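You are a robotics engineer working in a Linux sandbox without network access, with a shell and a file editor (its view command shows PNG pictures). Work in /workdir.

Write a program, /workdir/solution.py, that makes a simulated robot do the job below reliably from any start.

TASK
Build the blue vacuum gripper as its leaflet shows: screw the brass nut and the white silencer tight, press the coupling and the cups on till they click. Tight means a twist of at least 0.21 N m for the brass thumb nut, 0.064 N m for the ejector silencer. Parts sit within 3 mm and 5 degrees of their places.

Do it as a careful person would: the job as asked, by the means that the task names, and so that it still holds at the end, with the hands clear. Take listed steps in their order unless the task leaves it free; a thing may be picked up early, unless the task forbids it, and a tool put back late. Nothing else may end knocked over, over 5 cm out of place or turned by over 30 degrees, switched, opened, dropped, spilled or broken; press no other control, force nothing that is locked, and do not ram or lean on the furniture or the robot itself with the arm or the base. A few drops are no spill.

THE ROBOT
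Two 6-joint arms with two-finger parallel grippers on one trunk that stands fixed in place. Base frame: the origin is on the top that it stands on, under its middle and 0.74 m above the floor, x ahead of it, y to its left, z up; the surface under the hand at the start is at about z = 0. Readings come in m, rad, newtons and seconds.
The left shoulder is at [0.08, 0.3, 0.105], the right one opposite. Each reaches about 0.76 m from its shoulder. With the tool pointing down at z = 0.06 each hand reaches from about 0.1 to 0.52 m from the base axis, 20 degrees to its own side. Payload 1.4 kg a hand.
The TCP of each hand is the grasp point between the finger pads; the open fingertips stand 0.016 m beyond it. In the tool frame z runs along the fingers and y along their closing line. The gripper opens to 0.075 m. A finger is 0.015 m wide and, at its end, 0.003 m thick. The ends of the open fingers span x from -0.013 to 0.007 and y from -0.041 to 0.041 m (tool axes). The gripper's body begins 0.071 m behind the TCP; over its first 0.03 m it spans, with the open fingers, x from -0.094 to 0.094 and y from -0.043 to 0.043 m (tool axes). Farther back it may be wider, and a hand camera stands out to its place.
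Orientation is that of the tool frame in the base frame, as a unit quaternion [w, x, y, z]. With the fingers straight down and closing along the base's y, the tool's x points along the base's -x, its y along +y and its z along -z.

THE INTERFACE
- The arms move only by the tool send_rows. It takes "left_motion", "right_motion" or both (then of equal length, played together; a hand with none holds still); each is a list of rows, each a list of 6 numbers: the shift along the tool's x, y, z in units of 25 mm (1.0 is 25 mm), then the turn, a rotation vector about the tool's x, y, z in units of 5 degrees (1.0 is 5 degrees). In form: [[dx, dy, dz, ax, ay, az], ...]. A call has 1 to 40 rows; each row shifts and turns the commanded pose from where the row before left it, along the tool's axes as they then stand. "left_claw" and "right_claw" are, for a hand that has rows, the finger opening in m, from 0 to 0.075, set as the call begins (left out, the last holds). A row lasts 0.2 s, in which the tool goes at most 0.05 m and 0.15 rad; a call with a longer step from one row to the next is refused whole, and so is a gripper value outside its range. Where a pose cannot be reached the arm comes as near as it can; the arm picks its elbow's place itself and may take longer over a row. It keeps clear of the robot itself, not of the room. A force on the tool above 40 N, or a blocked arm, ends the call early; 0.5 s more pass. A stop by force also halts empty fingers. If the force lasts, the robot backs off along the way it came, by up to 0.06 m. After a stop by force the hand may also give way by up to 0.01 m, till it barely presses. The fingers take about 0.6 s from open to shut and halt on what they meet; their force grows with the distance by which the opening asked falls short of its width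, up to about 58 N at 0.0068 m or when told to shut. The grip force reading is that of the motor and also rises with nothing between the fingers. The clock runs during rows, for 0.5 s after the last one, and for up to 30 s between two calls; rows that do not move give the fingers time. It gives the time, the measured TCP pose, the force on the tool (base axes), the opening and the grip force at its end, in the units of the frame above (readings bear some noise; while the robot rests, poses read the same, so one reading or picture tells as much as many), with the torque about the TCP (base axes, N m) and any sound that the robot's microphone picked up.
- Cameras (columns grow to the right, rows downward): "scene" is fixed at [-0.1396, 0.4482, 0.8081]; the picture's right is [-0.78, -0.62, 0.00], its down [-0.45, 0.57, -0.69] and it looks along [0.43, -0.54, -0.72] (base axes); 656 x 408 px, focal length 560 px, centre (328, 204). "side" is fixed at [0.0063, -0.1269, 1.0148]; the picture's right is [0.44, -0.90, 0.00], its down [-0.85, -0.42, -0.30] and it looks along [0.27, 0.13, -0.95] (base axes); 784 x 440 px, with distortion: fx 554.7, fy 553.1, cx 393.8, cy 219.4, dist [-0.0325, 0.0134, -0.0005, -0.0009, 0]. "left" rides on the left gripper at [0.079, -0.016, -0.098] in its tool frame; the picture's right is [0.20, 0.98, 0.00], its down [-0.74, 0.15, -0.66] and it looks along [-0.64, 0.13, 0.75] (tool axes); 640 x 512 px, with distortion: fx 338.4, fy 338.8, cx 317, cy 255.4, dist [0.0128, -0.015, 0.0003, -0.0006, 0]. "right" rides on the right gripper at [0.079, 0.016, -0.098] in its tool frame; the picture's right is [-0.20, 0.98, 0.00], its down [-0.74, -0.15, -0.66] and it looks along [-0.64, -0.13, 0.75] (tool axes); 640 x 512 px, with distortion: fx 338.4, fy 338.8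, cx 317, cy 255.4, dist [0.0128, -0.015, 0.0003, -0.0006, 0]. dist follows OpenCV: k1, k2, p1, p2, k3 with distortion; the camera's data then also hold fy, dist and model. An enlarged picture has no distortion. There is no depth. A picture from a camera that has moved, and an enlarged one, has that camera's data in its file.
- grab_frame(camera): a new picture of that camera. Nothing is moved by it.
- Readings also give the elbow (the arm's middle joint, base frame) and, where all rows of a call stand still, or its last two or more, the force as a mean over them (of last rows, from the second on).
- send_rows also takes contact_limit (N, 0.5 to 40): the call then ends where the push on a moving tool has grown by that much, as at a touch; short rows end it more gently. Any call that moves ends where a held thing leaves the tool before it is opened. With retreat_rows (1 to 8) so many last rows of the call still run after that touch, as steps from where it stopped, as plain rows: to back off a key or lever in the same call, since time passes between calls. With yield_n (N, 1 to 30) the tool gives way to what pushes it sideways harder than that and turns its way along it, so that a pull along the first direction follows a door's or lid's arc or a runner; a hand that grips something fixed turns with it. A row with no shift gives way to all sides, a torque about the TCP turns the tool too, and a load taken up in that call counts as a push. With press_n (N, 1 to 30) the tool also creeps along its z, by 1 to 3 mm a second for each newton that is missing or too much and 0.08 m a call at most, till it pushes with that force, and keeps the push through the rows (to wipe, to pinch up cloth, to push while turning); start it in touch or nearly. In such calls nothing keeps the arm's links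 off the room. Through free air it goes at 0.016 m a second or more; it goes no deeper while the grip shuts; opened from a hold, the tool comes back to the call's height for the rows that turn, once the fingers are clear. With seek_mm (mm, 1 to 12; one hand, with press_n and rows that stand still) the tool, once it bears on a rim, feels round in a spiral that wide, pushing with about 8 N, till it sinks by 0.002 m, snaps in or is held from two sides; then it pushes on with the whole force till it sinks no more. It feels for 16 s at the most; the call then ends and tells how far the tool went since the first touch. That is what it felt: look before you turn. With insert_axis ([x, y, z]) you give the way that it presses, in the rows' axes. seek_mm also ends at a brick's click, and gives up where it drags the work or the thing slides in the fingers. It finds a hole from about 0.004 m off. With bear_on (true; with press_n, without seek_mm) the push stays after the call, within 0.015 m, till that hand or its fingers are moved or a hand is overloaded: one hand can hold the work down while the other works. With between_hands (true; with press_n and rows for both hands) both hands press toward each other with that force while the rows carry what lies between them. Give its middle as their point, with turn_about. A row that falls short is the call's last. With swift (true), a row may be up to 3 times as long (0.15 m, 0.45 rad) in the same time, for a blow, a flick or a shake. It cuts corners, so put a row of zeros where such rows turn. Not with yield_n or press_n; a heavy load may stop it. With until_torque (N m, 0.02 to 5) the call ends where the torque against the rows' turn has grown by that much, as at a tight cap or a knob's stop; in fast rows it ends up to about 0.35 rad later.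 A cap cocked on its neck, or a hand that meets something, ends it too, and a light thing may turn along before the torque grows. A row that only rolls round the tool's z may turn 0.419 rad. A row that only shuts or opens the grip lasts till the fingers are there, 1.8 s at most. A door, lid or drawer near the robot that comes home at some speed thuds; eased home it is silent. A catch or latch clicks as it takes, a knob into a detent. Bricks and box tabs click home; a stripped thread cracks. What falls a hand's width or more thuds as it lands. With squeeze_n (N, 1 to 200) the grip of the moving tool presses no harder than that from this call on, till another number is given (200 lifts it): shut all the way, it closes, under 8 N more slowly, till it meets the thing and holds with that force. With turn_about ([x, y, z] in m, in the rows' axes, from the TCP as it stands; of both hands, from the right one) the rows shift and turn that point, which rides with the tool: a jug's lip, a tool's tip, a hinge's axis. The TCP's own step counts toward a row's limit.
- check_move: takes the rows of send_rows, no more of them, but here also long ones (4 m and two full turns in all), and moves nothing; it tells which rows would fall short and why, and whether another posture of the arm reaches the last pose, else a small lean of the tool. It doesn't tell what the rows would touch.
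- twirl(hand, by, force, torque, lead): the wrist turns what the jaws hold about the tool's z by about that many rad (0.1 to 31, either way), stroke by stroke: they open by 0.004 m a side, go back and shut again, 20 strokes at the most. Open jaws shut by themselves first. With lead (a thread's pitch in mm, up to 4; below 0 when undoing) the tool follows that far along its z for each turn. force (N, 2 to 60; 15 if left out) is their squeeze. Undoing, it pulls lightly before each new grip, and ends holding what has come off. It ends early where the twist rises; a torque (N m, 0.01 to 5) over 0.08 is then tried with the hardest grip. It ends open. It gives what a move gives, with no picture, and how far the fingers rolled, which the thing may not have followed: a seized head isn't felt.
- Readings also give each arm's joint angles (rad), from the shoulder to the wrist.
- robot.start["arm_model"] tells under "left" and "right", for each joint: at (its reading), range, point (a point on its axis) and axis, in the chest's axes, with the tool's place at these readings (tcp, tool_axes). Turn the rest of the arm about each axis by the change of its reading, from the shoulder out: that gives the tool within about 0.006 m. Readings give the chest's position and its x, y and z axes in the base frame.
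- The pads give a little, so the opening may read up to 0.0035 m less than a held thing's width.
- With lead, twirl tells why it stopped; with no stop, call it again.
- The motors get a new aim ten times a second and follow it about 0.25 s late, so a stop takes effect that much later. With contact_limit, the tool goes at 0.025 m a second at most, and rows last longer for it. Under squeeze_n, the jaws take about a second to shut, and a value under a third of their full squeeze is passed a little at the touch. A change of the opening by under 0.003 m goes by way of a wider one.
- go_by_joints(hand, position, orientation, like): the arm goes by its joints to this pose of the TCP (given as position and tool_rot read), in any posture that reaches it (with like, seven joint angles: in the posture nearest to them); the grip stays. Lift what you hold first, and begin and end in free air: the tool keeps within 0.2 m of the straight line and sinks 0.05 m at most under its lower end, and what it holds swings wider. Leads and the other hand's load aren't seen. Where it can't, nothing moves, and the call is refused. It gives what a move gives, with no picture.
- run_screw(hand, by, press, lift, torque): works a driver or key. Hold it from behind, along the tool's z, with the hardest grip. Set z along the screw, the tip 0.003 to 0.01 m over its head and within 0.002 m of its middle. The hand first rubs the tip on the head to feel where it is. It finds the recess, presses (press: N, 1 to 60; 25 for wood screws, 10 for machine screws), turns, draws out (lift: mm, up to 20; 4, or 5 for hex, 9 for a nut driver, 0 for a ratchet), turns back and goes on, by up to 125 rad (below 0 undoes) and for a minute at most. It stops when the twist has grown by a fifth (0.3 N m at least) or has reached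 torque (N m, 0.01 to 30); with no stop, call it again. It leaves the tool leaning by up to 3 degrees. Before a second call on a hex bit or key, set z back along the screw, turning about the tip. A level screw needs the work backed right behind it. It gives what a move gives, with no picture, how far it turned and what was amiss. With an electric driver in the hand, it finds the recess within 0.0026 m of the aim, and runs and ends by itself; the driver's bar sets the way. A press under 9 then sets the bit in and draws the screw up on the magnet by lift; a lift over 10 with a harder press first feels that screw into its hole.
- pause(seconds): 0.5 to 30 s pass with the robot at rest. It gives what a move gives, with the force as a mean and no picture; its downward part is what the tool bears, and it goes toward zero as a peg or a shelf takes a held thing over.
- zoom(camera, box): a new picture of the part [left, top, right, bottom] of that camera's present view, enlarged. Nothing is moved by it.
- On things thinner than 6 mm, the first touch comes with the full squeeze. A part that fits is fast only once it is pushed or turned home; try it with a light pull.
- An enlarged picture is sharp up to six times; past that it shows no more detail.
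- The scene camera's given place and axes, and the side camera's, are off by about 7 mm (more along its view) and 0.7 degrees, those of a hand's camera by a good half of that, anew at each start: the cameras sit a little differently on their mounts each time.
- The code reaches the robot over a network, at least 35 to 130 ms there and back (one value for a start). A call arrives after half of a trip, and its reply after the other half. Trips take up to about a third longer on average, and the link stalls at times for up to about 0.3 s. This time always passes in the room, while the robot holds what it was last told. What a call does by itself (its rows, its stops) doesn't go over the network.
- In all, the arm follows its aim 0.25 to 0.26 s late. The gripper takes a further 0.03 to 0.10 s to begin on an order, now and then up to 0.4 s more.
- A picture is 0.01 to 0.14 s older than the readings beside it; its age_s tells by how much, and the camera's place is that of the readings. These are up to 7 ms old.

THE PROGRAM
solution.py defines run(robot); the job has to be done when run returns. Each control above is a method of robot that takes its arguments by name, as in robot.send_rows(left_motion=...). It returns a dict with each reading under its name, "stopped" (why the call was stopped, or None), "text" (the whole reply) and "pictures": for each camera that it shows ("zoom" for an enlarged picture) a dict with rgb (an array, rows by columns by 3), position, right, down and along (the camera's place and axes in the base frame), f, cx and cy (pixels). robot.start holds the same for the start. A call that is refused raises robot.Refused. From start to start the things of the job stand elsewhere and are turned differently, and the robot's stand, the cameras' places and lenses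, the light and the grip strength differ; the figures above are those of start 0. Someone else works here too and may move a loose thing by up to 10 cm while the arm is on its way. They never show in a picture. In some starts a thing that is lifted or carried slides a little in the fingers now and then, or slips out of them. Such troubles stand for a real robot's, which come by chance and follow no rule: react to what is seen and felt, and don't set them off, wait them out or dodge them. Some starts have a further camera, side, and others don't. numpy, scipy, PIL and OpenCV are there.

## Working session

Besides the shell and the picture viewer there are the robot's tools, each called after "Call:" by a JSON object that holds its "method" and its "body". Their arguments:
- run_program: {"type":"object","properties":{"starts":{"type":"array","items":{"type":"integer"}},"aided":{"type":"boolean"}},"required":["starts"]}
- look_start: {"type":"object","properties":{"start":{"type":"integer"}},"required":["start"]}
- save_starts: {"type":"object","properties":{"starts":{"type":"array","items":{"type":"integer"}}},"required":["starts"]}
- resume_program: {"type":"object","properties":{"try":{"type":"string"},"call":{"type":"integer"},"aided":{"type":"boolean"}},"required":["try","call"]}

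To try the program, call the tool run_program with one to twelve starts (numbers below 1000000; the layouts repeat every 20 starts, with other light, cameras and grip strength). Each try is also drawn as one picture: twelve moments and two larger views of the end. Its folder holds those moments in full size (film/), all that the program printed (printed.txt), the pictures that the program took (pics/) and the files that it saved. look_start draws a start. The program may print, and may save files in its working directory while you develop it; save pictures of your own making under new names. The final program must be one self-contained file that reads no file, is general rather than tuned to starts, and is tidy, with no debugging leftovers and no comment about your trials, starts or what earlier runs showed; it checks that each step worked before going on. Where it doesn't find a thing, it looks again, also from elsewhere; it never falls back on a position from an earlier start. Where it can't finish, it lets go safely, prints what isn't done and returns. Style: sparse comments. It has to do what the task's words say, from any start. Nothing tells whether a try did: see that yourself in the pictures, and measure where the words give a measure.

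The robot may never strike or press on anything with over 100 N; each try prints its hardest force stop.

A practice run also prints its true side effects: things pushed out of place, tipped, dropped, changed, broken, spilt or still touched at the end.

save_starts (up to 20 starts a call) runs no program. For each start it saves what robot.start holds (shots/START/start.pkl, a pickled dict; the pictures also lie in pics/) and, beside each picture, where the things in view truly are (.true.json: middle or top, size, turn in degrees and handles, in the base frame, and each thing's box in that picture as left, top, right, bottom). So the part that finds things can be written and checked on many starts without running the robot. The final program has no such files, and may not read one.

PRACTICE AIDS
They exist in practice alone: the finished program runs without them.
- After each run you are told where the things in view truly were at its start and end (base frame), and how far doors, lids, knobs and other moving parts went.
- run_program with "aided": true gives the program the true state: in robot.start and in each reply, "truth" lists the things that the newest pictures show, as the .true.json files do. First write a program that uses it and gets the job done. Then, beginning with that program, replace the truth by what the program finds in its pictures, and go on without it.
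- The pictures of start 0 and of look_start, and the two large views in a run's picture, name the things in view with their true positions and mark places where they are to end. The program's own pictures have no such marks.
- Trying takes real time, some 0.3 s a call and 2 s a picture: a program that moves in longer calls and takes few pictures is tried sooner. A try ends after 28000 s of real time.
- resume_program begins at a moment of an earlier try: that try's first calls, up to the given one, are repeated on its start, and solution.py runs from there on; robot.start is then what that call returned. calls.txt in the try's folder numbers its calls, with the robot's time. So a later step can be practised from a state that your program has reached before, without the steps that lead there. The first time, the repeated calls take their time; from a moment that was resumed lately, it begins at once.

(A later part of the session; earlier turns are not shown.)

```bash
cd /workdir && cat dev/p4_cell.py
```

```text
# ---------------------------------------------------------------- the bench

class Leaflet:
    """The card behind the body. It counts as standing at every place that the mat has not been seen at."""
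    FOOTS, RIGHTS = grid(np.arange(148, 205, 4), np.arange(-343, -87, 5))
    WIDTH = 420

    def __init__(self):
        marks = [(7, y, -44) for y in np.linspace(10, self.WIDTH - 10, 20)]
        marks += [(x, y, -44) for x in (15, 50, 90) for step in (7, 15, 25) for y in (step, self.WIDTH - step)]
        self.marks = (np.array(marks) + np.c_[self.FOOTS, self.RIGHTS, 0 * self.FOOTS][:, None]) * MM
        self.against = np.zeros(len(self.marks))

    def thing(self):
        likely = self.against < self.against.min() + 3
        rights = self.RIGHTS[likely]
        return leaflet(self.FOOTS[likely].min() - 5, rights.min() - 5, rights.max() + self.WIDTH + 5)

    def observe(self, view, body, mat):
        points = apply(body, self.marks)
        self.against += (view.lookup(mat, points) & (norm(points - view.eye) < 0.42)).sum(1)


class Bench:
    """What is known of the bench, and the ways of the arms over it."""

    def __init__(self, robot):
        self.arms = [Arm(robot, side) for side in ('right', 'left')]
        self.body = None
        self.fitted = []  # parts on the body, in its frame
        self.started = None  # a part that is on its mate, but not yet known to be home
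        self.loose = []
        self.fallen = False  # the plate may lie anyhow
        self.leaflet = Leaflet()
        self.places = self.doubt = None  # places on the mat, and how much each still needs a look
        self.outlooks, self.visited = {}, []
        self.dice = np.random.default_rng(0)

    def assembly(self):
        return placed(BODY + STAND + self.fitted + ([self.started] if self.started else []), self.body)

    def fixtures(self):
        if self.body is None:
            return [POLE, BACK]
        return [POLE, BACK] + self.assembly() + placed(NEIGHBOURS + [self.leaflet.thing()], self.body)

    def other(self, arm):
        return self.arms[arm is self.arms[0]]

    def obstacles(self, arm, but=None):
        """What is in this arm's way while the other one is parked."""
        other = self.other(arm)
        return self.fixtures() + [thing for thing in self.loose if thing is not but] + other.bulk(self.parking(other))

    # -- moving about

    def parking(self, arm):
        return np.array([-0.2 if self.body is None else -0.9, -0.41, 1.86, 1.44, np.pi / 2, 0])

    def raised(self, arm, q):
        """Joint angles over q, with the hand leaning outward as far as the wrist needs it."""
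        tool = arm.tool(q)
        outward = cross(unit((tool[:3, 3] - arm.points[0]) * [1, 1, 0]), UP)
        rise, tilt = grid([0.02, 0.045, 0.075, 0.11], np.array([0, 5, 10, 16, 24, 34]) * DEG)
        options = arm.joints_for(nudged(tool, np.c_[np.outer(rise, UP), np.outer(tilt, outward)]), q)
        return [row[reachable(row)][0] for row in options.reshape(4, -1, 6) if reachable(row).any()]

    def route(self, arm, goal, opening):
        """Corners of a short free way to the goal, if possible higher than any loose part can stand."""
        things = self.fixtures() + self.loose + self.other(arm).bulk()
        ends = np.array([arm.q, goal])
        room, places = arm.gaps(ends, things, opening, arm.held), arm.tool(ends)[:, :3, 3]
        slack, known = room - 0.2 * np.abs(room) - 1 * MM, {}

        def free(a, b, margin):
            key = a.tobytes() + b.tobytes()
            if key not in known:
                path = arm.sweep(a, b, 0.012)
                far = norm(arm.tool(path)[:, None, :3, 3] - places)
                known[key] = arm.gaps(path, things, opening, arm.held), (slack + 0.2 * far).min(1)
            gaps, need = known[key]
            return (gaps > np.minimum(need, margin)).all()

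        def length(way):
            corners = arm.tool(np.array(way))[:, :3, 3]
            return len(way) + norm(np.diff(corners, axis=0)).sum() + 0.3 * (corners[1:-1, 2] < 0.07).sum()

        starts, goals = ([q] + self.raised(arm, q) for q in ends)
        folded = [np.r_[q[0], self.parking(arm)[1:5], q[5]] for q in ends]
        ways = [[ends[0], a, b, goal] for a in starts for b in goals]
        ways += [[ends[0], a, *middle, b, goal] for a in starts for b in goals
                 for middle in (folded[:1], folded[1:], [np.mean(folded, axis=0)], folded)]
        ways.sort(key=length)
        for margin in np.array([12, 7, 3]) * MM:
            for way in ways:
                legs = [(a, b) for a, b in zip(way, way[1:]) if (a != b).any()]
                if all(free(a, b, margin) for a, b in sorted(legs, key=lambda leg: norm(leg[0] - leg[1]))):
                    return [b for _, b in legs]
        return self.wander(arm, ends, partial(free, margin=6 * MM))[1:]

    def wander(self, arm, ends, free):
        """A way between two postures, found by growing a tree of random steps from each."""
        trees = [[[q]] for q in ends]
        for k in range(3000):
            own, other = trees[k % 2], trees[1 - k % 2]
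            target = self.dice.uniform(ends.min(0) - 0.5, ends.max(0) + 0.5).clip(*(arm.limits + [0.05, -0.05]).T)
            way = min(own, key=lambda way: norm(way[-1] - target))
            q = way[-1] + (target - way[-1]) * self.dice.uniform(0.1, 0.7)
            if lean(arm.tool(q)) > 140 * DEG and arm.tool(q)[2, 3] > 0.07 and free(way[-1], q):
                own.append(way + [q])
                link = min(other, key=lambda way: norm(way[-1] - q))
                if free(q, link[-1]):
                    return link + own[-1][::-1] if k % 2 else own[-1] + link[::-1]
        raise Trouble(f'no free way for the {arm.side} arm')

    def go(self, arm, goal, opening=None):
        if not reachable(goal):
            raise Trouble(f'the {arm.side} arm cannot reach the place')
        way = self.route(arm, goal, max(arm.width, opening or 0))
        note('travel', arm.side, len(way), arm.tool(goal)[:3, 3], level=1)  #D
        for corner in way:
            arm.follow(arm.sweep(arm.q, corner, 0.025 if arm.held else 0.036), opening, wait=1)

    def park(self, arm):
        if np.abs(self.parking(arm) - arm.q).max() > 0.1:
            self.go(arm, self.parking(arm))

    def travel(self, arm, goal, opening=None):
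        self.park(self.other(arm))
        self.go(arm, goal, opening)

    # -- finding the body

    def sight_body(self, arm, view, others, wide=False):
        """Fits the body in a hand camera's picture and adds that to the arm's sightings."""
        things = placed(BODY, self.body)
        others = others + arm.fingers() + placed(self.fitted, self.body)
        fit = fit_pose([view], things, others, 5 * MM, (5 * MM, 1.5 * DEG), 2.5 * MM)
        if wide and fit.support < 0.75:
            fit = max(fit, search_pose(view, things, others), key=lambda fit: fit.support)
        fit = fit_pose([view], placed(BODY, fit.pose), others, 0, (5 * MM, 2 * DEG), 1 * MM)
        show(view, 'body', placed(BODY, fit.pose), others, f'{fit.support:.2f} {fit.count}')  #D
        note('body', arm.side, round(fit.support, 2), fit.count, difference(fit.pose, self.body) * 1e3)  #D
        least = 60 if wide else 20 if fit.support > 0.8 else 40
        if fit.support < 0.55 or fit.count < least or not wide and lean(fit.pose) > 1.4 * DEG:
            return None
        spread = 2 * np.linalg.inv(fit.information + np.eye(6)) + np.diag([0.4 * MM] * 3 + [2e-3] * 3) ** 2
        arm.sightings.append((view.q, inverse(view.pose) @ fit.pose, np.linalg.cholesky(np.linalg.inv(spread)).T))
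        return fit.pose

    def guess_body(self, view):
        """The pose of the biggest blue top that is about as long as the body."""
        _, labels = cv2.connectedComponents(view.colours()['blue'].astype(np.uint8))
        best, pose = 0, None
        for k in np.flatnonzero(np.bincount(labels.ravel())[1:] > 500) + 1:
            points = view.on_level(np.argwhere(labels == k)[:, ::-1], BODY_TOP - 3 * MM)[:, :2]
            middle, size, angle = cv2.minAreaRect(points.astype(np.float32))
            if 0.16 < max(size) < 0.27 and 0.05 < min(size) < 0.13 and len(points) > best:
                yaw = (angle + 90 * (size[0] > size[1]) + 90) % 180 - 90
                best, pose = len(points), frame([*middle, BODY_TOP]) @ spun(yaw * DEG)
        return pose

    def find_body(self):
        arm = self.arms[0]
        for reach, bearing, yaw, tilt in ((0.17, 30, 40, 15), (0.17, 55, 65, 15), (0.2, 10, 15, 15), (0.24, 40, 40, 25),
                                          (0.2, 55, 40, 5), (0.2, 20, 60, 5), (0.28, 55, 70, 25)):
            place = arm.points[0] * [1, 1, 0] + rot(UP * bearing * DEG) @ [reach, 0, 0.17]
            self.go(arm, arm.joints_for(hand_pose(yaw * DEG, tilt * DEG, place)))
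            view = arm.look()
            show(view, 'find')  #D
            arm.seated = arm.seated or arm.find_seat()
            self.body = self.guess_body(view)
            if self.body is not None:
                seen = self.sight_body(arm, arm.look(self.body[:3, 3], 0.22), [], wide=True)
                if seen is not None:
                    self.body = arm.calibrate(frame([*seen[:2, 3], BODY_TOP]), free=True)
                    return
            self.body = None
        raise Trouble('the blue body was not found')

    def calibrate(self, arm):
        """Views the body from three postures that differ as much as they can."""
        q, cameras = self.viewpoints(arm)
        marks = apply(self.body, BODY[0].shape.corners[:4])
        worth = []
        for arm.lens.pose in cameras:
            pixels = arm.lens.pixel(marks)
            shown = arm.lens.shows(pixels, 25) & (pixels[:, 1] < 235) & (arm.lens.depth(marks) > 0.05)
            way = arm.lens.eye - self.body[:3, 3]
            worth.append(shown.mean() ** 2 * unit(way)[2] / max(norm(way), 0.2))
        worth = np.array(worth)
        for _ in range(8):
            if len(arm.sightings) >= 3 and arm.seated:
                break
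            novelty = np.min([norm(q - seen[0]) for seen in arm.sightings] + [np.ones(len(q))], axis=0)
            best = np.argmax(worth * novelty)
            worth[norm(q - q[best]) < 0.2] = 0
            try:
                self.travel(arm, q[best])
            except Trouble:
                continue
            arm.seated = arm.seated or arm.find_seat()
            if self.sight_body(arm, arm.look(self.body[:3, 3], 0.2), [], wide=True) is not None:
                first = arm is self.arms[0]
                self.body = arm.calibrate(frame([*self.body[:2, 3], BODY_TOP]) if first else self.body, free=first)
                self.observe(arm)
        note('calibrated', arm.side, arm.errors * 1e3, difference(self.body, frame()) * 1e3)  #D
        if len(arm.sightings) < 2 or not arm.seated:
            raise Trouble(f'the {arm.side} hand could not be calibrated on the body')

    # -- finding the parts

    def viewpoints(self, arm):
        """Free postures high over the mat, and where the camera is in each."""
        if arm not in self.outlooks:
            reach, bearing, yaw, tilt, height = grid([0.16, 0.24, 0.32, 0.4], np.arange(-45, 106, 15) * arm.inward,
                                                     np.arange(-90, 91, 30), [0, 0.3], [0.145, 0.2])
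            places = arm.points[0] * [1, 1, 0] + (rot(np.outer(bearing * DEG, UP))[..., 0].T * reach).T
            q = arm.joints_for(hand_pose((bearing + yaw) * DEG, tilt, places + np.outer(height, UP)), margin=0.06)
            q = q[reachable(q)]
            self.outlooks[arm] = q[arm.gaps(q, self.obstacles(arm), WIDEST) > 25 * MM]
        return self.outlooks[arm], arm.camera(self.outlooks[arm])

    def room(self, points, things):
        """How far each place on the mat is from the fixtures and those things."""
        things = things + self.fixtures() + [arm.foot()[0] for arm in self.arms]
        return clearance(points[:, None] + np.outer([0, 0.02], UP), np.zeros(1), things, -1, 0.1)

    def lay_out_mat(self):
        x, y = grid(np.arange(-0.36, 0.25, 0.02), np.arange(TAPES[0] - 0.01, TAPES[1] + 0.02, 0.02))
        points = apply(self.body, np.c_[x, y, np.full(len(x), 0.012 - BODY_TOP)])
        far = x > 0.14
        keep = ((self.room(points, []) > 0) | far) & (points[:, 0] > -0.02)
        self.places, self.doubt = points[keep], np.where(far, 0.3, 1)[keep]

    def masks(self, arm, view, colours):
        """Which pixels nothing known stands in front of, and which of them show the mat."""
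        own = arm.bulk()[:-1] + ([arm.held.at(arm.tool() @ arm.held.pose)] if arm.held else [])
        free = ~view.cover(own + self.other(arm).bulk() + [POLE] + self.assembly(), 5)
        self.leaflet.observe(view, self.body, colours['mat'] & free)
        points = view.on_level(np.moveaxis(np.indices(view.size[::-1])[::-1], 0, -1), 0)
        ahead, across, _ = np.moveaxis(apply(inverse(self.body), points), -1, 0)
        ground = free & ~view.cover(self.fixtures(), 5) & (norm(points - view.eye) < 0.6) & (points[..., 0] > -0.06)
        ground &= (across > TAPES[0] - 0.08) & (across < TAPES[1] + 0.08) & (ahead < 0.32)
        for tape in TAPES:
            near = colours['brass'] & ground & (np.abs(across - tape) < 0.02)
            if near.any() and np.ptp(points[near][:, 0]) > 0.07:
                colours['brass'] &= np.abs(across - np.median(across[near])) > 7.5 * MM
        return free, ground

    def observe(self, arm):
        """Updates the loose parts from a whole picture."""
        view = arm.look()
        colours = view.colours()
        free, ground = self.masks(arm, view, colours)
        others = arm.fingers() + self.assembly()

        def confirmed(thing, support=0.65, count=30):
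            """Whether the thing's edges are where they should be; a flat thing is moved onto them."""
            flat = thing.name in FLAT
            yaw = 8 * DEG if flat or attitude(thing.pose) == 1 else 1e-4
            spread = (5 * MM, 5 * MM, 1 * MM, 0.3 * DEG, 0.3 * DEG, yaw)
            fit = fit_pose([view], [thing], others, (8 if flat else 4) * MM, spread, (5 if flat else 1.5) * MM)
            if flat and fit.support > 0.65 and fit.count > 55:
                thing.pose = fit.pose
            return fit.support > support and fit.count > count

        for old in self.loose:
            if old.name in FLAT and view.lookup(free, old.middle) and confirmed(old):
                free &= ~view.cover([old], 4)
        found = [thing for thing in spot(view, colours, free, ground)
                 if norm(thing.middle - view.eye) < 0.5 and (not attitude(thing.pose) or confirmed(thing, 0.25, 36))]
        for old in list(self.loose):
            twin = next((new for new in found if norm(new.middle - old.middle) < 22 * MM), None)
            if twin is None:
                inner = (apply(old.pose, old.shape.corners) + 3 * old.middle) / 4
                if view.lookup(colours['mat'] & free, inner).mean() > 0.7 and not confirmed(old):
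                    self.loose.remove(old)
            elif twin.name == old.name:
                if twin.score > old.score * (0.6 if norm(twin.middle - old.middle) > 12 * MM else 1):
                    old.pose, old.score = twin.pose, twin.score
                found.remove(twin)
            elif twin.score > old.score and not confirmed(old):
                self.loose.remove(old)
            else:
                found.remove(twin)
        for thing in found:
            flats = [old for old in self.loose if old.name in FLAT]
            if self.room(np.array([[*thing.middle[:2], 0.008]]), flats)[0] > 2 * MM:
                thing.score *= 1.3 if confirmed(thing) else 1
                self.loose.append(thing)
        if self.fallen and not any(thing.name == 'plate' and thing.score for thing in self.loose):
            self.seek_plate(arm, view, colours)
        self.doubt[view.lookup(ground, self.places, 8) & view.lookup(free, self.places + 0.02 * UP, 8)
                   & (norm(self.places - view.eye) < 0.45)] = 0
        show(view, 'observe', self.loose, free=ground)  #D
        note('observe', arm.side, round(self.doubt.sum()), [f'{t.name[:3]}{lean(t.pose) / DEG:.0f}' for t in self.loose])  #D

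    def seek_plate(self, arm, view, colours):
        """Looks for a plate that has fallen against the body or onto another part."""
        loose = [thing for thing in self.loose if thing.name != 'plate']
        own = arm.bulk()[:-1] + self.other(arm).bulk()
        pale = [POLE] + placed(STAND + NEIGHBOURS + [self.leaflet.thing()], self.body)
        pale += [thing for thing in loose if thing.name in KINDS['pale']]
        near = view.cover([Thing('near', Lathe([(300, 0), (300, 1)]), self.body)])
        free = near & ~(view.cover(own + pale, 3) & ~view.cover(placed(BODY, self.body)))
        plate = spot_askew(view, colours, free & ~view.cover(own, 3), arm.fingers())
        if plate:
            self.loose, plate.score = loose + [plate], 2.0

    def in_view(self, arm):
        """The places on the mat that the arm's lens should show past the fingers and the body."""
        pixels, way = arm.lens.pixel(self.places), arm.lens.eye - self.places
        beside = (pixels[:, 1] < 185) | (pixels[:, 1] < 330) & (np.abs(pixels[:, 0] - 320 + 45 * arm.inward) > 210)
        over = apply(inverse(self.body), self.places + way * 0.025 / way[:, 2:])
        return arm.lens.shows(pixels, 25) & beside & (norm(way) < 0.42) & (BODY[0].shape.gap(over) > 0.012)

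    def survey(self, enough, least):
        """Looks over the doubtful places until enough() holds or no view is worth that much."""
        for _ in range(16):
            if enough():
                break
            options = []
            for arm in self.arms:
                for q, arm.lens.pose in zip(*self.viewpoints(arm)):
                    shown = self.in_view(arm)
                    again = sum(arm is other and norm(q - seen) < 0.4 for other, seen in self.visited)
                    options.append((self.doubt @ shown / (1 + 0.1 * norm(q - arm.q) + 2 * again), arm, q, shown))
            worth, arm, q, shown = max(options, key=lambda option: option[0])
            if worth < least:
                break
            self.visited.append((arm, q))
            try:
                self.travel(arm, q, WIDEST)
            except Trouble:
                continue
            self.doubt[shown] *= 0.3
            self.observe(arm)
        return enough()

    def suspect(self, point, reach):
        """Calls for new looks around a point."""
        self.doubt = np.maximum(self.doubt, 3 / (1 + (norm(self.places - point) / reach) ** 4))

    def start(self):
        for arm in self.arms:
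            arm.move(hand_pose(0.0, 0.0, arm.tool()[:3, 3] * [0.65, 1, 0] + 0.14 * UP), step=0.036, opening=WIDEST)
            self.park(arm)
        self.find_body()
        self.lay_out_mat()
        for arm in self.arms:
            self.calibrate(arm)
```

```bash
cd /workdir && sed -n 1,360p dev/p5_job.py
```

```text
# ---------------------------------------------------------------- the parts

class Kind:
    """How a part is handled; lengths are given in mm, angles in degrees."""

    def __init__(self, seats, grip, width, entry, caught, tilt=32, topple=20, clicks=False, twist=0.0, rough=1,
                 wobble=0.5):
        self.seats = frame(np.array(seats) * MM)  # where its foot ends up on the body
        self.grip, self.width = grip * MM, width * MM  # the height on it where the pads close, and its width there
        self.opening = min(self.width + 14 * MM, WIDEST)
        self.entry = entry * MM  # how far over its seat it first meets its mate
        self.caught = caught * MM  # lower than this, it has found its way in
        self.tilt = tilt * DEG  # how far the hand may lean at the seat
        self.topple = topple * DEG  # how far it may lean when let go on the mat
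        self.clicks, self.twist = clicks, twist
        self.rough = rough * MM  # how closely its edges can be fitted
        self.wobble = wobble * DEG  # how far it may lean toward a pad
        self.hold = frame(PAD) @ spun(np.pi, SIDEWAYS) @ frame(-UP * self.grip)  # in an upright hand


PART = {
    'stem': Kind([(x, y, -12) for x, y in SOCKETS], 30, 12, 12, 8.5, tilt=70, topple=5),
    'plate': Kind([(0, 0, 5)], 8.5, 56, 30, 15, topple=0),
    'nut': Kind([(0, 0, 14)], 12, 29.4, 11, 10, tilt=4, twist=0.21, rough=2.5),
    'silencer': Kind([(0, -PORT_Y, 3)], 19, 17.2, 8, 6.2, tilt=4, twist=0.064),
    'coupling': Kind([(0, PORT_Y, 3)], 13, 17, 10, 8.9, clicks=True),
    'cup': Kind([(x, y, 27) for x, y in SOCKETS], 19, 26, 8, 5, clicks=True, wobble=3),
}
HOVER = 7 * MM
LEAD = 1.25 * MM / (2 * np.pi)
TILTS = np.array([0, 10, 20, -10, 30, -20, 37, -30, -37, -43, 43]) * DEG
ASKEW = [(frame(), 0)] + [(pose, 3) for sign in (1, -1)
                          for pose in (frame([sign * 3.5 * MM, 0, 0]), spun(sign * 10 * DEG, AHEAD))]
SPIRAL = [0.68 * np.sqrt(k) * np.array([np.cos(2.4 * k), np.sin(2.4 * k)]) for k in range(22)]
RING = spun(np.arange(8) * 60 * DEG)[:, :3, 0] * 1.2 * MM
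PECKS = [[(0, 0), (0, 0), (1.2, 0), (-1.2, 0)], SPIRAL[:8], SPIRAL[8:15], SPIRAL[15:]]  # mm, with a look between


def endwise(hold):
    return abs(hold[1, 2]) > 0.85


def span(name, hold):
    """How wide a part is between the pads."""
    return SHAPES[name].height if endwise(hold) else PART[name].width


def centred(name, hold):
    """The pose in the hand that the closing pads leave a part in."""
    middle = SHAPES[name].centre if endwise(hold) else UP * PART[name].grip
    if name == 'plate':
        turn = swing(hold[:3, 0], SIDEWAYS * np.sign(hold[1, 0])) @ hold[:3, :3]
    else:
        axis = SIDEWAYS * np.sign(hold[1, 2]) if endwise(hold) else unit(hold[:3, 2] * [1, 0, 1])
        level = AHEAD if endwise(hold) else SIDEWAYS
        turn = np.c_[cross(level, axis), level, axis]
    return frame(apply(hold, middle) * [1, 0, 1], turn) @ frame(-middle)


def snug(name, hold):
    """Whether the fingers keep off the places where the part is wider than at the grip."""
    corners = apply(hold, SHAPES[name].corners)
    proud = corners[np.abs(corners[:, 1]) > span(name, hold) / 2 + 1.5 * MM]
    return (FINGER[0].gap(proud * [1, 0, 1]) > 1.5 * MM).all()


def backward(tools):
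    """The way back along the fingers that rises by one unit."""
    return tools[..., :3, 2] / tools[..., 2:3, 2]


def on_mat(name, poses, place):
    """The poses shifted so that the part touches the mat with its middle over the place."""
    middle, low = apply(poses, SHAPES[name].centre), apply(poses, SHAPES[name].corners)[..., 2].min(-1)
    return shifted(poses, (place - middle) * [1, 1, 0] - np.multiply.outer(low, UP))


@dataclass
class Plan:
    cost: float
    arm: Arm
    grasp: np.ndarray
    rise: float
    opening: float
    hold: np.ndarray
    release: np.ndarray = None  # where the part is let go on the mat, if it can't go straight to a seat
    rest: np.ndarray = None  # and how it then lies


class Planner(Bench):
    """Chooses arms, grips and ways of setting parts down."""

    def __init__(self, robot):
        super().__init__(robot)
        self.setbacks = 0
        self.barred = []  # plans whose grip the arm could not get to

    def rate(self, arm, tools, rise, width, opening, but=None, way=UP, least=1.5 * MM):
        """The cost of shutting to a width at each tool pose, coming from that far above; setbacks shuffle the costs."""
        cost = np.full(len(tools), np.inf)
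        q = arm.joints_for(shifted(tools[:, None], np.array([[0], [0.5], [1]]) * rise * way[..., None, :]), margin=0.04)
        ok = np.flatnonzero(reachable(q).all(1))
        if len(ok):
            things = self.obstacles(arm, but)
            gap = np.minimum(arm.gaps(q[ok], things, opening).min(1), arm.gaps(q[ok, 0], things, width))
            spare = np.minimum(q[ok] - arm.limits[:, 0], arm.limits[:, 1] - q[ok]).min((1, 2))
            cost[ok] = np.where(gap > least, 12 * MM / gap.clip(MM, 14 * MM) + 0.15 * q[ok, 0, 5] ** 2
                                + 0.1 / spare.clip(0.04, 0.2), np.inf)
        return cost + (np.pi - lean(tools)) / (20 * DEG) + self.dice.uniform(0, self.setbacks, len(tools))

    def grips(self, thing, point, yaws, opening, extra=0.0):
        """For each tilt, arm and row of yaws, the best way of taking a part at a point; plain grips come first."""
        point, level = apply(thing.pose, point), thing.pose[:3, :3] if thing.name == 'plate' else np.eye(3)
        ground = max(apply(thing.pose, thing.shape.corners)[:, 2].min(), 0)
        for (askew, penalty), tilt in product(ASKEW, TILTS):
            tools = frame(point, level) @ hand_pose(yaws, tilt) @ askew @ frame(-PAD)
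            tips, shut = (apply(tools[0, 0], np.vstack(both_fingers(finger_section(0), width)))[:, 2].min()
                          for width in (opening, 0))
            higher = max(ground + 1.5 * MM - tips, 0)
            if shut + higher > point[2] - 2 * MM:
                continue
            tools, rise = shifted(tools, UP * higher), thing.top + 10 * MM - tips - higher
            flat, width = np.concatenate(tools), span(thing.name, inverse(tools[0, 0]) @ thing.pose)
            for arm in self.arms:
                costs = self.rate(arm, flat, rise, width, opening, thing, backward(flat)).reshape(yaws.shape)
                costs += 3 * max(norm(point - arm.points[0]) - 0.3, 0) + penalty + extra
                for plan in self.barred:
                    if plan.arm is arm:
                        costs[norm(difference(tools, plan.grasp) * np.repeat([15, 1], 3)) < 0.3] = np.inf
                for cost, tool in zip(costs.min(1), tools[range(len(tools)), costs.argmin(1)]):
                    hold = centred(thing.name, inverse(tool) @ thing.pose)
                    if np.isfinite(cost) and snug(thing.name, hold):
                        yield Plan(cost, arm, tool, rise, opening, hold)

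    def grasps(self, thing):
        """The ways of taking a part. One that lies hemmed in is taken by its ends, or turned by the closing pads."""
        kind, length = PART[thing.name], thing.shape.height
        if thing.name == 'plate':
            yaws = np.array([[-90], [90]]) * DEG
            return (plan for off in (0, 14, -14, 28, -28)
                    for plan in self.grips(thing, [0, off * MM, kind.grip], yaws, kind.opening, abs(off) / 3))
        if attitude(thing.pose) != 1:
            return self.grips(thing, UP * kind.grip, np.arange(-180, 180, 15)[None] * DEG, kind.opening)
        along, plans = np.arctan2(*thing.pose[1::-1, 2]) + np.array([[0], [np.pi]]), []
        for height, slants, opening, extra in ((kind.grip, [0], kind.opening, 0),
                                               (kind.grip, [-20, -10, 10, 20], kind.opening + 7 * MM, 1),
                                               (length / 2, [85, 90, 95], length + 14 * MM, 2),
                                               (kind.grip, [-44, -36, -28, 28, 36, 44], kind.opening + 20 * MM, 5)):
            plans += self.grips(thing, UP * height, along + np.array(slants) * DEG, opening, extra)
            if any(plan.cost < 8 for plan in plans):
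                break
        return plans

    def free_seats(self, name):
        taken = [thing.pose for thing in self.fitted if thing.name == name]
        return [seat for seat in PART[name].seats if all(flat_distance(seat, pose) > 10 * MM for pose in taken)]

    def stroke(self, arm, name, hold):
        """The cost and the spins of the longest free clockwise turn of a part on its thread."""
        kind, spins = PART[name], -np.arange(0, 720, 8) * DEG
        tools = self.body @ kind.seats[0] @ spun(spins[:45]) @ inverse(hold)
        cost = np.tile(self.rate(arm, tools, kind.entry + HOVER, kind.width, kind.opening), 2)
        options = [(cost[k:k + count].mean() + 40 / count, spins[k:k + count])
                   for k in range(45) for count in range(9, 27, 2)]
        return min(options, key=lambda option: option[0])

    def placing(self, arm, name, hold, seats=None):
        """The cost of fitting a part that is held so, and its pose on the body for that."""
        kind = PART[name]
        if np.pi - lean(hold) > kind.tilt:
            return np.inf, None
        if kind.twist:
            cost, spins = self.stroke(arm, name, hold)
            return cost, kind.seats[0] @ spun(spins[0])
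        spins = spun(np.arange(0, 360, 180 if name == 'plate' else 15) * DEG)
        seats = np.concatenate([seat @ spins for seat in seats or self.free_seats(name)])
        cost = self.rate(arm, self.body @ seats @ inverse(hold), kind.entry + HOVER, kind.width, kind.width + 8 * MM)
        return cost.min(), seats[cost.argmin()]

    def direct(self, thing):
        """The best plan that takes a part straight to a seat, or None."""
        best = None
        for plan in self.grasps(thing):
            if best is not None and best.cost < 3.5 + (np.pi - lean(plan.grasp)) / (10 * DEG):
                break
            plan.cost += self.placing(plan.arm, thing.name, plan.hold)[0]
            if plan.cost < (np.inf if best is None else best.cost):
                best = plan
        return best

    def spots(self, thing, near):
        """Free places on the mat for a part, well apart, the nearest first."""
        need, chosen = thing.shape.reach + 20 * MM, []
        free = self.room(self.places, [other for other in self.loose if other is not thing]) > need
        places = self.places[free]
        unsure = (norm(places[:, None] - self.places) < need) @ self.doubt.clip(0, 1)
        for place in places[np.argsort(norm(places - near) + 0.05 * unsure)]:
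            if all(norm(place - other) > 0.055 for other in chosen):
                chosen.append(place)
        return chosen[:14]

    def landings(self, thing, plan, place, wanted):
        """The ways of setting a part down at a place in one of the wanted attitudes, the cheapest first."""
        kind = PART[thing.name]
        leans = np.unique(lean(RESTS[thing.name]).round(3))
        rests, slack, yaws = grid(np.unique(np.r_[leans, -leans]), np.unique(np.linspace(-1, 1, 5) * kind.topple),
                                  np.arange(0, 360, 15) * DEG)
        release, rest = (on_mat(thing.name, spun(yaws) @ spun(a, SIDEWAYS), place) for a in (rests + slack, rests))
        tools = release @ inverse(plan.hold)
        ok = np.flatnonzero(np.isin(attitude(rest), wanted) & (lean(tools) > 125 * DEG))
        if not len(ok):
            return []
        width = span(thing.name, plan.hold)
        cost = self.rate(plan.arm, tools[ok], 15 * MM, width, width + 9 * MM, thing) + np.abs(slack[ok]) / (5 * DEG)
        return [replace(plan, cost=plan.cost + cost[k], release=release[ok[k]], rest=rest[ok[k]])
                for k in np.argsort(cost) if np.isfinite(cost[k])]

    def relays(self, thing, wanted):
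        """For each free spot, the ways of moving a part there, the cheapest first."""
        plans = list(self.grasps(thing))
        if wanted == attitude(thing.pose):
            plans = sorted(plans, key=lambda plan: plan.cost)[:3]
        for place in self.spots(thing, self.body[:3, 3] - [0.11, 0, 0]) if plans else []:
            yield sorted((way for plan in plans for way in self.landings(thing, plan, place, wanted)),
                         key=lambda way: way.cost)

    def righting(self, thing):
        """A plan that brings a fallen part a quarter turn nearer to upright, or None."""
        if attitude(thing.pose):
            return next((ways[0] for ways in self.relays(thing, attitude(thing.pose) - 1) if ways), None)

    def shifting(self, thing):
        """A plan that moves a part to where more can be done with it, or None."""
        index, tries = self.loose.index(thing), 0
        try:
            for ways in self.relays(thing, attitude(thing.pose)):
                for way in ways[:24:4] if attitude(thing.pose) == 1 else ways[:1]:
                    moved = self.loose[index] = thing.at(way.rest)
                    if self.direct(moved) or self.righting(moved):
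                        return way
                    self.loose[index], tries = thing, tries + 1
                if tries > 16:
                    return None
        finally:
            self.loose[index] = thing

    def choose(self, name):
        """The next part of that kind to take, and the plan for it."""
        things = [thing for thing in self.loose if thing.name == name]
        things.sort(key=lambda thing: (attitude(thing.pose), flat_distance(thing.pose, self.body)))
        for method in (self.direct, self.righting, self.shifting):
            for thing in things:
                plan = method(thing)
                if plan is not None:
                    note('PLAN', name, method.__name__, thing.middle, plan.arm.side, round(plan.cost, 1), 'tilt', round(180 - lean(plan.grasp) / DEG), None if plan.rest is None else plan.rest[:3, 3])  #D
                    return thing, plan
        for thing in things:
            self.loose.remove(thing)
            self.suspect(thing.middle, 0.04)
        raise Trouble(f'no hand can take the {name}')


# ---------------------------------------------------------------- the job

class Job(Planner):

    # -- taking a part

    def refine(self, arm, thing):
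        """Fits a resting part in an enlarged picture; false if it isn't there."""
        view = arm.look(thing.middle, 2 * thing.shape.reach + 0.025)
        others = arm.fingers() + [other for other in self.fixtures() + self.loose if other is not thing]
        round_, rough = thing.name != 'plate' and attitude(thing.pose) != 1, PART[thing.name].rough
        rise, tilt = (6 * MM, 6 * DEG) if self.fallen else (2 * MM, 0.7 * DEG)
        spread = (5 * MM, 5 * MM, rise, tilt, tilt, 1e-4 if round_ else 8 * DEG)
        centre, fits = frame(thing.shape.centre), []
        for yaw in (0,) if round_ else (0, 7, -7):
            for flip in (0,) if thing.name == 'plate' else (0, 1):
                pose = thing.pose @ centre @ spun(flip * np.pi, SIDEWAYS)
                guess = thing.at(nudged(pose, np.r_[0, 0, 0, UP * yaw * DEG]) @ inverse(centre))
                fit = fit_pose([view], [guess], others, 7 * MM, spread, max(rough, (1.5 if round_ else 3) * MM))
                fit = fit_pose([view], [thing.at(fit.pose)], others, 0, spread, rough)
                fits.append((fit.support - 0.1 * flip, fit))
            worth, fit = max(fits, key=lambda result: result[0])
            if worth > 0.7:
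                break
        show(view, 'part', [thing.at(fit.pose)], others, f'{fit.support:.2f}')  #D
        note('part', thing.name, [round(float(f.support), 2) for _, f in fits], fit.count, fit.pose[:3, 3], difference(fit.pose, thing.pose) * 1e3)  #D
        if fit.support > 0.5:
            thing.pose, thing.score = fit.pose, 4.0
        return fit.support > 0.5

    def pick(self, thing, plan):
        arm, before = plan.arm, thing.pose
        self.barred.append(plan)
        self.travel(arm, arm.joints_for(shifted(plan.grasp, backward(plan.grasp) * plan.rise)), plan.opening)
        self.barred.pop()
        found = self.refine(arm, thing)
        thing.score = 4.0 * found
        self.observe(arm)
        if not found and not (thing in self.loose and thing.score and self.refine(arm, thing)):
            self.loose = [other for other in self.loose if other is not thing]
            self.suspect(thing.middle, 0.1)
            raise Trouble(f'the {thing.name} is not where it was seen')
        grasp, way = thing.pose @ inverse(before) @ plan.grasp, backward(plan.grasp)
        cost = self.rate(arm, grasp[None], plan.rise, span(thing.name, plan.hold), plan.opening, thing, way, least=0)
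        if norm(difference(grasp, plan.grasp)[3:]) > 15 * DEG or not np.isfinite(cost[0]):
            raise Trouble(f'the {thing.name} needs another grip')
        self.barred.append(plan)
        arm.settle(shifted(grasp, way * plan.rise), 3 * MM, 1)
        arm.move(shifted(grasp, way * 2 * MM))
        arm.settle(grasp, 1.5 * MM)
        self.barred.pop()
        note('in tool', difference(inverse(arm.tool()) @ thing.pose, inverse(grasp) @ thing.pose) * 1e3)  #D
        arm.shut(28)
        arm.held = thing.at(centred(thing.name, inverse(arm.tool()) @ thing.pose))
        self.loose = [other for other in self.loose if other is not thing]
        if self.holds(arm):
            arm.lift(0.02, way)
            if self.see_held(arm) or not self.refine(arm, thing):
                return
            arm.move(grasp, touching=True)  # the part is still on the mat: put back what was taken instead
        arm.open(plan.opening)
        self.suspect(thing.middle, 0.06)
        arm.lift(plan.rise, way)
        raise Trouble(f'the fingers missed the {thing.name}')

    def holds(self, arm):
        return arm.held is not None and -8 * MM < arm.width - span(arm.held.name, arm.held.pose) < 2.5 * MM

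    def see_held(self, arm, view=None):
        """Fits the held part in a picture, as it may have slid or turned between the pads; false if it isn't seen."""
        view = view or arm.look(apply(arm.tool(), arm.held.middle), 2 * arm.held.shape.reach + 0.02)
        if not self.holds(arm):
            raise Trouble(f'the {arm.held.name} slipped out')
        world, view.pose = view.pose, inverse(arm.tool()) @ view.pose
        held, kind, fingers = arm.held, PART[arm.held.name], arm.fingers(frame())
        rough, away = max(kind.rough, 1.2 * MM), unit((held.middle - view.eye) * [1, 0, 1])
        spread = (1.5 * MM, 0.15 * MM + kind.wobble * kind.grip, 1.5 * MM, kind.wobble, 3 * DEG, kind.wobble)

        def worth(fit):
            slide = np.square(difference(fit.pose, held.pose) / np.repeat([3 * MM, 3 * DEG], 3)).sum()
            return fit.support - 0.2 * slide / (1 + slide)

        fits = [fit_pose([view], [held], fingers, 0, spread, rough)]
        for depth, turn in product((0, 4, -4), (0, 6, -6, 12, -12, 18, -18, 25, -25)):
            pose = frame(PAD + away * depth * MM) @ spun(turn * DEG, SIDEWAYS) @ frame(-PAD) @ held.pose
            pose = centred(held.name, fit_pose([view], [held.at(pose)], fingers, 8 * MM, spread, 2 * MM).pose)
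            fits.append(fit_pose([view], [held.at(pose)], fingers, 0, spread, rough))
            if max(map(worth, fits)) > 0.65:
                break
        fit = max(fits, key=worth)
        show(view, 'held', [arm.held.at(fit.pose)], fingers, f'{fit.support:.2f}')  #D
        note('held', arm.held.name, [round(float(f.support), 2) for f in fits[:2] + [fit]], len(fits), fit.count, fit.pose[:3, 3], difference(fit.pose, arm.held.pose) * 1e3, 'axis', fit.pose[:2, 2] * 1e3)  #D
        view.pose = world
        if fit.support > 0.45:
            arm.held = held.at(fit.pose)
        return fit.support > 0.45
```

```bash
cd /workdir && sed -n 361,700p dev/p5_job.py
```

```text
    # -- setting a part down

    def release(self, arm, rise=0.03):
        arm.ease([arm.tool()] * 4, (1.5, 0.5), touching=True)
        arm.open(max(arm.width, span(arm.held.name, arm.held.pose)) + 10 * MM)
        arm.lift(rise)

    def set_down(self, arm, plan):
        self.travel(arm, arm.joints_for(shifted(plan.release @ inverse(arm.held.pose), UP * 15 * MM)))
        self.see_held(arm)
        thing, goal = arm.held.at(plan.rest), plan.release @ inverse(arm.held.pose)
        arm.ease(steps(arm.tool(), goal, 7) + [goal] * 4, (1.8, 0.6), np.linspace(0, 1.5, 11), touching=True)
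        thing.pose, thing.score = shifted(thing.pose, self.miss(arm, goal) * [1, 1, 0]), 0.5
        self.loose.append(thing)
        self.release(arm, thing.top + 5 * MM)

    def put_away(self, arm):
        """Sets the held part down at the nearest free spot, upright if possible."""
        plan = Plan(0, arm, None, 0, 0, arm.held.pose)
        for wanted in (0, (1, 2)):
            for place in self.spots(arm.held, arm.tool()[:3, 3]):
                ways = self.landings(arm.held, plan, place, wanted)
                if ways:
                    return self.set_down(arm, ways[0])
        raise Trouble(f'there is no place for the {arm.held.name}')

    def let_go(self, arm):
        """The last resort: lowers the held part onto whatever is under it."""
        if arm.held:
            q = arm.joints_for(shifted(arm.tool(), np.outer(np.arange(0, -0.3, -3 * MM), UP)), arm.q, margin=0.003)
            gaps = arm.gaps(np.nan_to_num(q), self.obstacles(arm), arm.width, arm.held)
            count = np.argmin(np.r_[reachable(q) & (gaps > min(gaps[0], 3 * MM) - MM), False])
            arm.follow(q[max(count - 1, 0) % 3:max(count, 1):3], touching=True)
            self.release(arm)

    # -- fitting a part

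    def miss(self, arm, goal):
        """Where the held part's foot is, from where that tool pose would put it."""
        return apply(arm.tool() - goal, arm.held.pose[:3, 3])

    def sight_seat(self, arm, seat):
        """Looks at the held part and the body together; gives the tool pose that seats the part."""
        name = arm.held.name
        view = arm.look() if name == 'plate' else arm.look(apply(self.body @ seat, UP * PART[name].entry), 0.115)
        self.see_held(arm, view)
        target = self.body @ seat
        if self.sight_body(arm, view, [arm.held.at(arm.tool() @ arm.held.pose)]) is not None:
            arm.calibrate(self.body)
            seen = arm.camera() @ arm.sightings[-1][1] @ seat
            note('seen-nominal', (seen - target)[:3, 3])  #D
            target = shifted(target, (seen - target)[:3, 3] / 2)
        note('align', name, difference(arm.tool() @ arm.held.pose, target) * 1e3)  #D
        return target @ inverse(arm.held.pose)

    def engage(self, arm, goal, pecks):
        """Sets the held part down lightly around its mate until it sinks in; gives the goal as felt, or None."""
        kind = PART[arm.held.name]
        level, rim, ahead = kind.entry, kind.entry, unit(cross(goal[:3, 1], UP))
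        for a, b in pecks:
            offset = (a * ahead + b * cross(UP, ahead)) * MM
            for _ in range(4):
                over, under = (shifted(goal, offset + UP * z) for z in (level + 3 * MM, max(level - 9 * MM, 0)))
                arm.ease(steps(arm.tool(), over, 2) + [over] * 2 + steps(over, under, 6) + [under] * 2, (2.0, 0.9),
                         touching=True)
                miss = self.miss(arm, goal)
                note('peck', arm.held.name, offset, 'miss', miss, 'F', arm.force * 1.0, arm.heard)  #D
                rim = max(rim, miss[2])
                if max(kind.caught, rim - 4 * MM) < miss[2] < rim - 0.8 * MM:  # on the lip: stir it in
                    here = shifted(under, (miss - offset) * [0.5, 0.5, 0])
                    arm.ease([*shifted(here, RING), here, here], (2.0, 0.9), touching=True)
                    miss = self.miss(arm, goal)
                    note('stir', arm.held.name, 'miss', miss, 'F', arm.force * 1.0, arm.heard)  #D
                if miss[2] < kind.caught and norm((miss - offset / 2)[:2]) < 4 * MM:
                    return shifted(goal, (miss + offset) * [0.3, 0.3, 0])
                if miss[2] > level - 4 * MM:
                    break
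                level = miss[2]
            arm.correct(0.6 * (miss - offset) * [1, 1, 0])

    def press(self, arm, goal):
        """Pushes the part that has found its way in, harder and harder, until it is home."""
        kind = PART[arm.held.name]
        count = int(max(self.miss(arm, goal)[2], 0) / (3 * MM)) + 1
        path = steps(arm.tool(), goal, count) + [goal] * 3
        for force in (6, 11, 15, 19, 24, 29) if kind.clicks else (3, 6, 9):
            arm.ease(path, (1.6, 0.7), np.linspace(force - 3, force, len(path)), touching=True)
            path, miss = [goal] * 4, self.miss(arm, goal)
            note('press', force, miss, 'F', arm.force * 1.0, arm.heard)  #D
            if miss[2] < 2 * MM and (not kind.clicks or 'snap' in arm.heard or 'click' in arm.heard):
                return True
            if norm(miss[:2]) > 3.5 * MM or force > 10 and miss[2] > kind.caught - 1.8 * MM:
                return False
        return miss[2] < 1 * MM and self.started is not None  # it may have clicked before this grip

    def seat_of(self, thing):
        return frame([*thing.pose[:2, 3], PART[thing.name].seats[0, 2, 3]], thing.pose[:3, :3])

    def height(self):
        return self.started.pose[2, 3] - self.seat_of(self.started)[2, 3]

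    def set_height(self, height):
        self.started.pose = shifted(self.seat_of(self.started), UP * max(height, 0))

    def inspect(self, arm):
        """Looks how high the started part stands over its seat; gives how sure that is."""
        thing, kind = self.started, PART[self.started.name]
        view = arm.look(apply(self.body, thing.middle), 0.16 if thing.name == 'plate' else 0.11)
        seen = self.sight_body(arm, view, placed([thing], self.body))
        if seen is not None:
            arm.calibrate(self.body)
        spread, fits = (0.6 * MM, 0.6 * MM, 5 * MM, 1.5 * DEG, 1.5 * DEG, DEG), []
        for body in (self.body,) if seen is None else (seen, self.body):
            others = arm.fingers() + placed(BODY[:1] + self.fitted, body)
            for rise in np.array([0, 2, -2, 4.5]) * MM:
                guess = thing.at(body @ shifted(thing.pose, UP * rise))
                fit = fit_pose([view], [guess], others, 0, spread, max(kind.rough, 1.5 * MM))
                height = (inverse(body @ self.seat_of(thing)) @ fit.pose)[2, 3]
                fits.append((fit.support + 0.1 * (rise == 0), fit, height))
            if fits[0][1].support > 0.65:
                break
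        _, fit, height = max(fits, key=lambda result: result[0])
        show(view, 'fitted', [thing.at(fit.pose)], others, f'{fit.support:.2f}')  #D
        note('INSPECT', thing.name, np.array([f[1].support for f in fits]), fit.count, 'height', height * 1e3, 'was', self.height() * 1e3)  #D
        if fit.support < 0.45:
            return fit_pose([view], placed([thing], self.body), others, 4 * MM, (2 * MM, DEG), kind.rough).support - 0.1
        self.set_height(height)
        return fit.support

    def verify(self, arm):
        """Makes sure that the started part is still on its mate."""
        thing, support = self.started, self.inspect(arm)
        if support < 0.45:
            arm.lift(0.012, opening=WIDEST, wait=2)
            support = max(support, self.inspect(arm))
        if support < 0.3:
            self.started = None
            self.suspect(self.body[:3, 3], 0.15)
            raise Trouble(f'the {thing.name} did not stay in its place')
        if self.height() > PART[thing.name].caught + 1.5 * MM:
            self.abandon(f'the {thing.name} has not gone in')

    def abandon(self, reason):
        """Counts the started part as loose again."""
        self.loose += placed([self.started], self.body)
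        self.started = None
        raise Trouble(reason)

    def accept(self):
        if self.height() > 2.5 * MM:
            raise Trouble(f'the {self.started.name} is not home')
        self.set_height(0)
        self.fitted.append(self.started)
        self.started, self.fallen, self.setbacks, self.barred = None, False, 0, []

    def fit(self, arm):
        name, kind = arm.held.name, PART[arm.held.name]
        cost, seat = self.placing(arm, name, arm.held.pose)
        if not np.isfinite(cost):
            raise Trouble(f'the {name} cannot be fitted as it is held')
        over = shifted(self.body @ seat @ inverse(arm.held.pose), UP * (kind.entry + HOVER))
        self.travel(arm, arm.joints_for(over))
        goal, arm.heard = self.sight_seat(arm, seat), ''
        for pecks in PECKS:
            over = shifted(goal, UP * (kind.entry + 4 * MM))
            arm.ease(steps(arm.tool(), over, 4) + [over] * 5)
            goal = self.sight_seat(arm, seat)
            felt = self.engage(arm, goal, pecks)
            if felt is not None and (kind.twist or self.press(arm, felt)):
                self.started = arm.held.at(shifted(seat, UP * max(self.miss(arm, felt)[2], 0)))
                return self.finish(arm)
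        arm.lift(kind.entry + HOVER)
        raise Trouble(f'the {name} would not go into its place')

    def finish(self, arm):
        if PART[self.started.name].twist:
            self.screw(arm)
            arm.lift(0.03)
        else:
            self.release(arm)
        self.verify(arm)
        self.accept()

    def resume(self):
        """Takes hold of the started part anew and brings it home."""
        thing, kind = self.started, PART[self.started.name]
        options = [(*self.placing(arm, thing.name, kind.hold, [self.seat_of(thing)]), arm) for arm in self.arms]
        cost, seat, arm = min(options, key=lambda option: option[0])
        if not np.isfinite(cost):
            raise Trouble(f'no hand can get at the {thing.name}')
        thing.pose, goal = shifted(seat, UP * self.height()), self.body @ seat @ inverse(kind.hold)
        self.travel(arm, arm.joints_for(shifted(goal, UP * (kind.entry + HOVER))), kind.opening)
        self.verify(arm)
        arm.move(shifted(goal, UP * self.height()), opening=kind.opening)
        arm.settle(shifted(goal, UP * self.height()), 1.5 * MM)
        arm.held, arm.heard = thing.at(kind.hold), ''
        if not kind.twist:
            arm.shut(28)
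            if not self.holds(arm) or not self.press(arm, goal):
                raise Trouble(f'the {thing.name} would not go home')
        self.finish(arm)

    # -- screwing

    def turn(self, arm, hold, spins, pitch=0.0, **options):
        """Turns the hand about the started part, sinking with it by that much for each rad."""
        heights = np.maximum(self.height() + (spins - spins[0]) * pitch, 0)
        seats = self.seat_of(self.started) @ frame(np.outer(heights, UP)) @ spun(spins)
        self.set_height(heights[-1])
        arm.follow(arm.path(self.body @ seats[1:] @ inverse(hold), near=False), wait=1, **options)

    def wind(self, arm, spins, push, need):
        """Makes one stroke, in short steps near the seat; true once the twist has twice been what is needed."""
        done, firm, least = 0, 0, 4
        while done < len(spins) - 1 and firm < 2:
            count = max(int((self.height() - 1.5 * MM) / LEAD / -spins[1]), least)
            self.turn(arm, arm.held.pose, spins[done:done + count + 1], LEAD, push=push, touching=True)
            done, firm = done + count, firm + (arm.twist() > need)
            least = 1 if arm.twist() > need else 2 if arm.twist() > 0.4 * need + 0.03 else 4
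            note('wind', done, 'h', self.height() * 1e3, 'twist', arm.twist(), 'of', need, 'M', arm.moment * 1e3, 'F', arm.force * 10, 'e', (arm.aim - arm.motor) * 1e3, 'w', arm.width * 1e3, arm.reply[arm.side + '_finger_force'], arm.heard)  #D
            if not self.holds(arm):
                return False
        return firm == 2

    def screw(self, arm):
        """Screws the started part down, with a grip that slips at a twist well over the one it needs."""
        name, kind = self.started.name, PART[self.started.name]
        spins = -np.arange(25) * 8 * DEG
        tools = self.body @ self.seat_of(self.started) @ spun(spins) @ inverse(arm.held.pose)
        free = np.isfinite(self.rate(arm, tools, kind.entry, kind.width, kind.opening))
        spins = spins[:max(np.argmin(np.r_[free, False]) - 1, 0) // 2 * 2 + 1]
        if len(spins) < 7:
            raise Trouble(f'there is no room to turn the {name}')
        note('span', spins[-1] / DEG, 'height', self.height() * 1e3)  #D
        squeeze, margin, start = 7.5 * kind.twist / kind.width, 1.6, self.height()
        for stroke in range(int(1.5 * kind.entry / LEAD / -spins[-1])):
            arm.shut(squeeze)
            if not self.holds(arm):
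                raise Trouble(f'the fingers missed the {name}')
            seated, tight = self.height() < 0.1 * MM, False
            try:
                tight = self.wind(arm, spins, 2.0 * (self.height() > start - 1.5 * MM), margin * kind.twist + 0.02)
            except Trouble as trouble:
                note('SLIP', trouble)  #D
                if 'left the tool' not in str(trouble):
                    raise
            arm.open(kind.opening)
            if tight:
                return
            if seated:
                squeeze, margin = min(1.2 * squeeze, 2 * 7.5 * kind.twist / kind.width), max(margin - 0.1, 1.15)
            here = np.argmin(norm(difference(tools[:len(spins)], arm.tool())[:, 3:]))
            self.turn(arm, kind.hold, np.r_[spins[here], spins[:here:2][::-1], 0], swift=True)
            if stroke % 2 == 0 or self.height() < 1.5 * MM:
                self.inspect(arm)
            if -spins[-1] * stroke * LEAD > 2.5 * MM and self.height() > max(start - 1 * MM, 3 * MM):
                self.abandon(f'the thread of the {name} does not take')
            arm.held = self.started.at(kind.hold)
        raise Trouble(f'the {name} would not come tight')

    # -- the whole

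    def missing(self, name):
        return len(self.free_seats(name)) - sum(thing.name == name for thing in self.loose)

    def advance(self, name):
        """Fits one part of that kind, or moves it to where it can be fitted from."""
        mark(self, name)  #D
        if self.started:
            return self.resume()
        if not self.survey(lambda: self.missing(name) <= 0, 0.3) and self.missing(name) == len(self.free_seats(name)):
            self.doubt[:], self.setbacks = 1, self.setbacks + 1
            raise Trouble(f'the {name} was not found')
        thing, plan = self.choose(name)
        self.pick(thing, plan)
        if plan.release is None:
            self.fit(plan.arm)
        else:
            self.set_down(plan.arm, plan)

    def recover(self):
        """Leaves both hands empty."""
        for arm in self.arms:
            if self.started and arm.held:
                self.release(arm)
            elif self.holds(arm):
                self.put_away(arm)
            elif arm.held is not None:
                self.suspect(arm.tool()[:3, 3] * [1, 1, 0], 0.1)
                self.fallen = arm.held.name == 'plate'
                arm.open(PART[arm.held.name].opening)

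    def complete(self, name):
        reason = 'it was moved about in vain'
        for _ in range(10 + 4 * len(PART[name].seats)):
            try:
                self.recover()
                self.advance(name)
            except Trouble as trouble:
                note('TROUBLE', trouble)  #D
                reason, self.setbacks = trouble, self.setbacks + 0.5
            if not self.free_seats(name):
                return
            if self.setbacks > 4:
                break
        raise Trouble(reason)

    def build(self):
        self.start()
        self.survey(lambda: all(self.missing(name) <= 0 for name in PART), 2.0)
        for name in PART:
            self.complete(name)

    def leave(self):
        last = [partial(step, arm) for step in (self.let_go, self.park) for arm in self.arms]
        for step in [self.recover] * 2 + last:
            try:
                step()
            except Trouble as trouble:
                print(f'While clearing up: {trouble}.')


def run(robot):
    job = Job(robot)
    try:
        job.build()
    except Trouble as trouble:
        print(f'Stopped: {trouble}.')
    job.leave()
    left = [f'{len(job.free_seats(name))} x {name}' for name in PART if job.free_seats(name)]
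    print('Not fitted: ' + ', '.join(left) + '.' if left else 'The gripper is built.')
```

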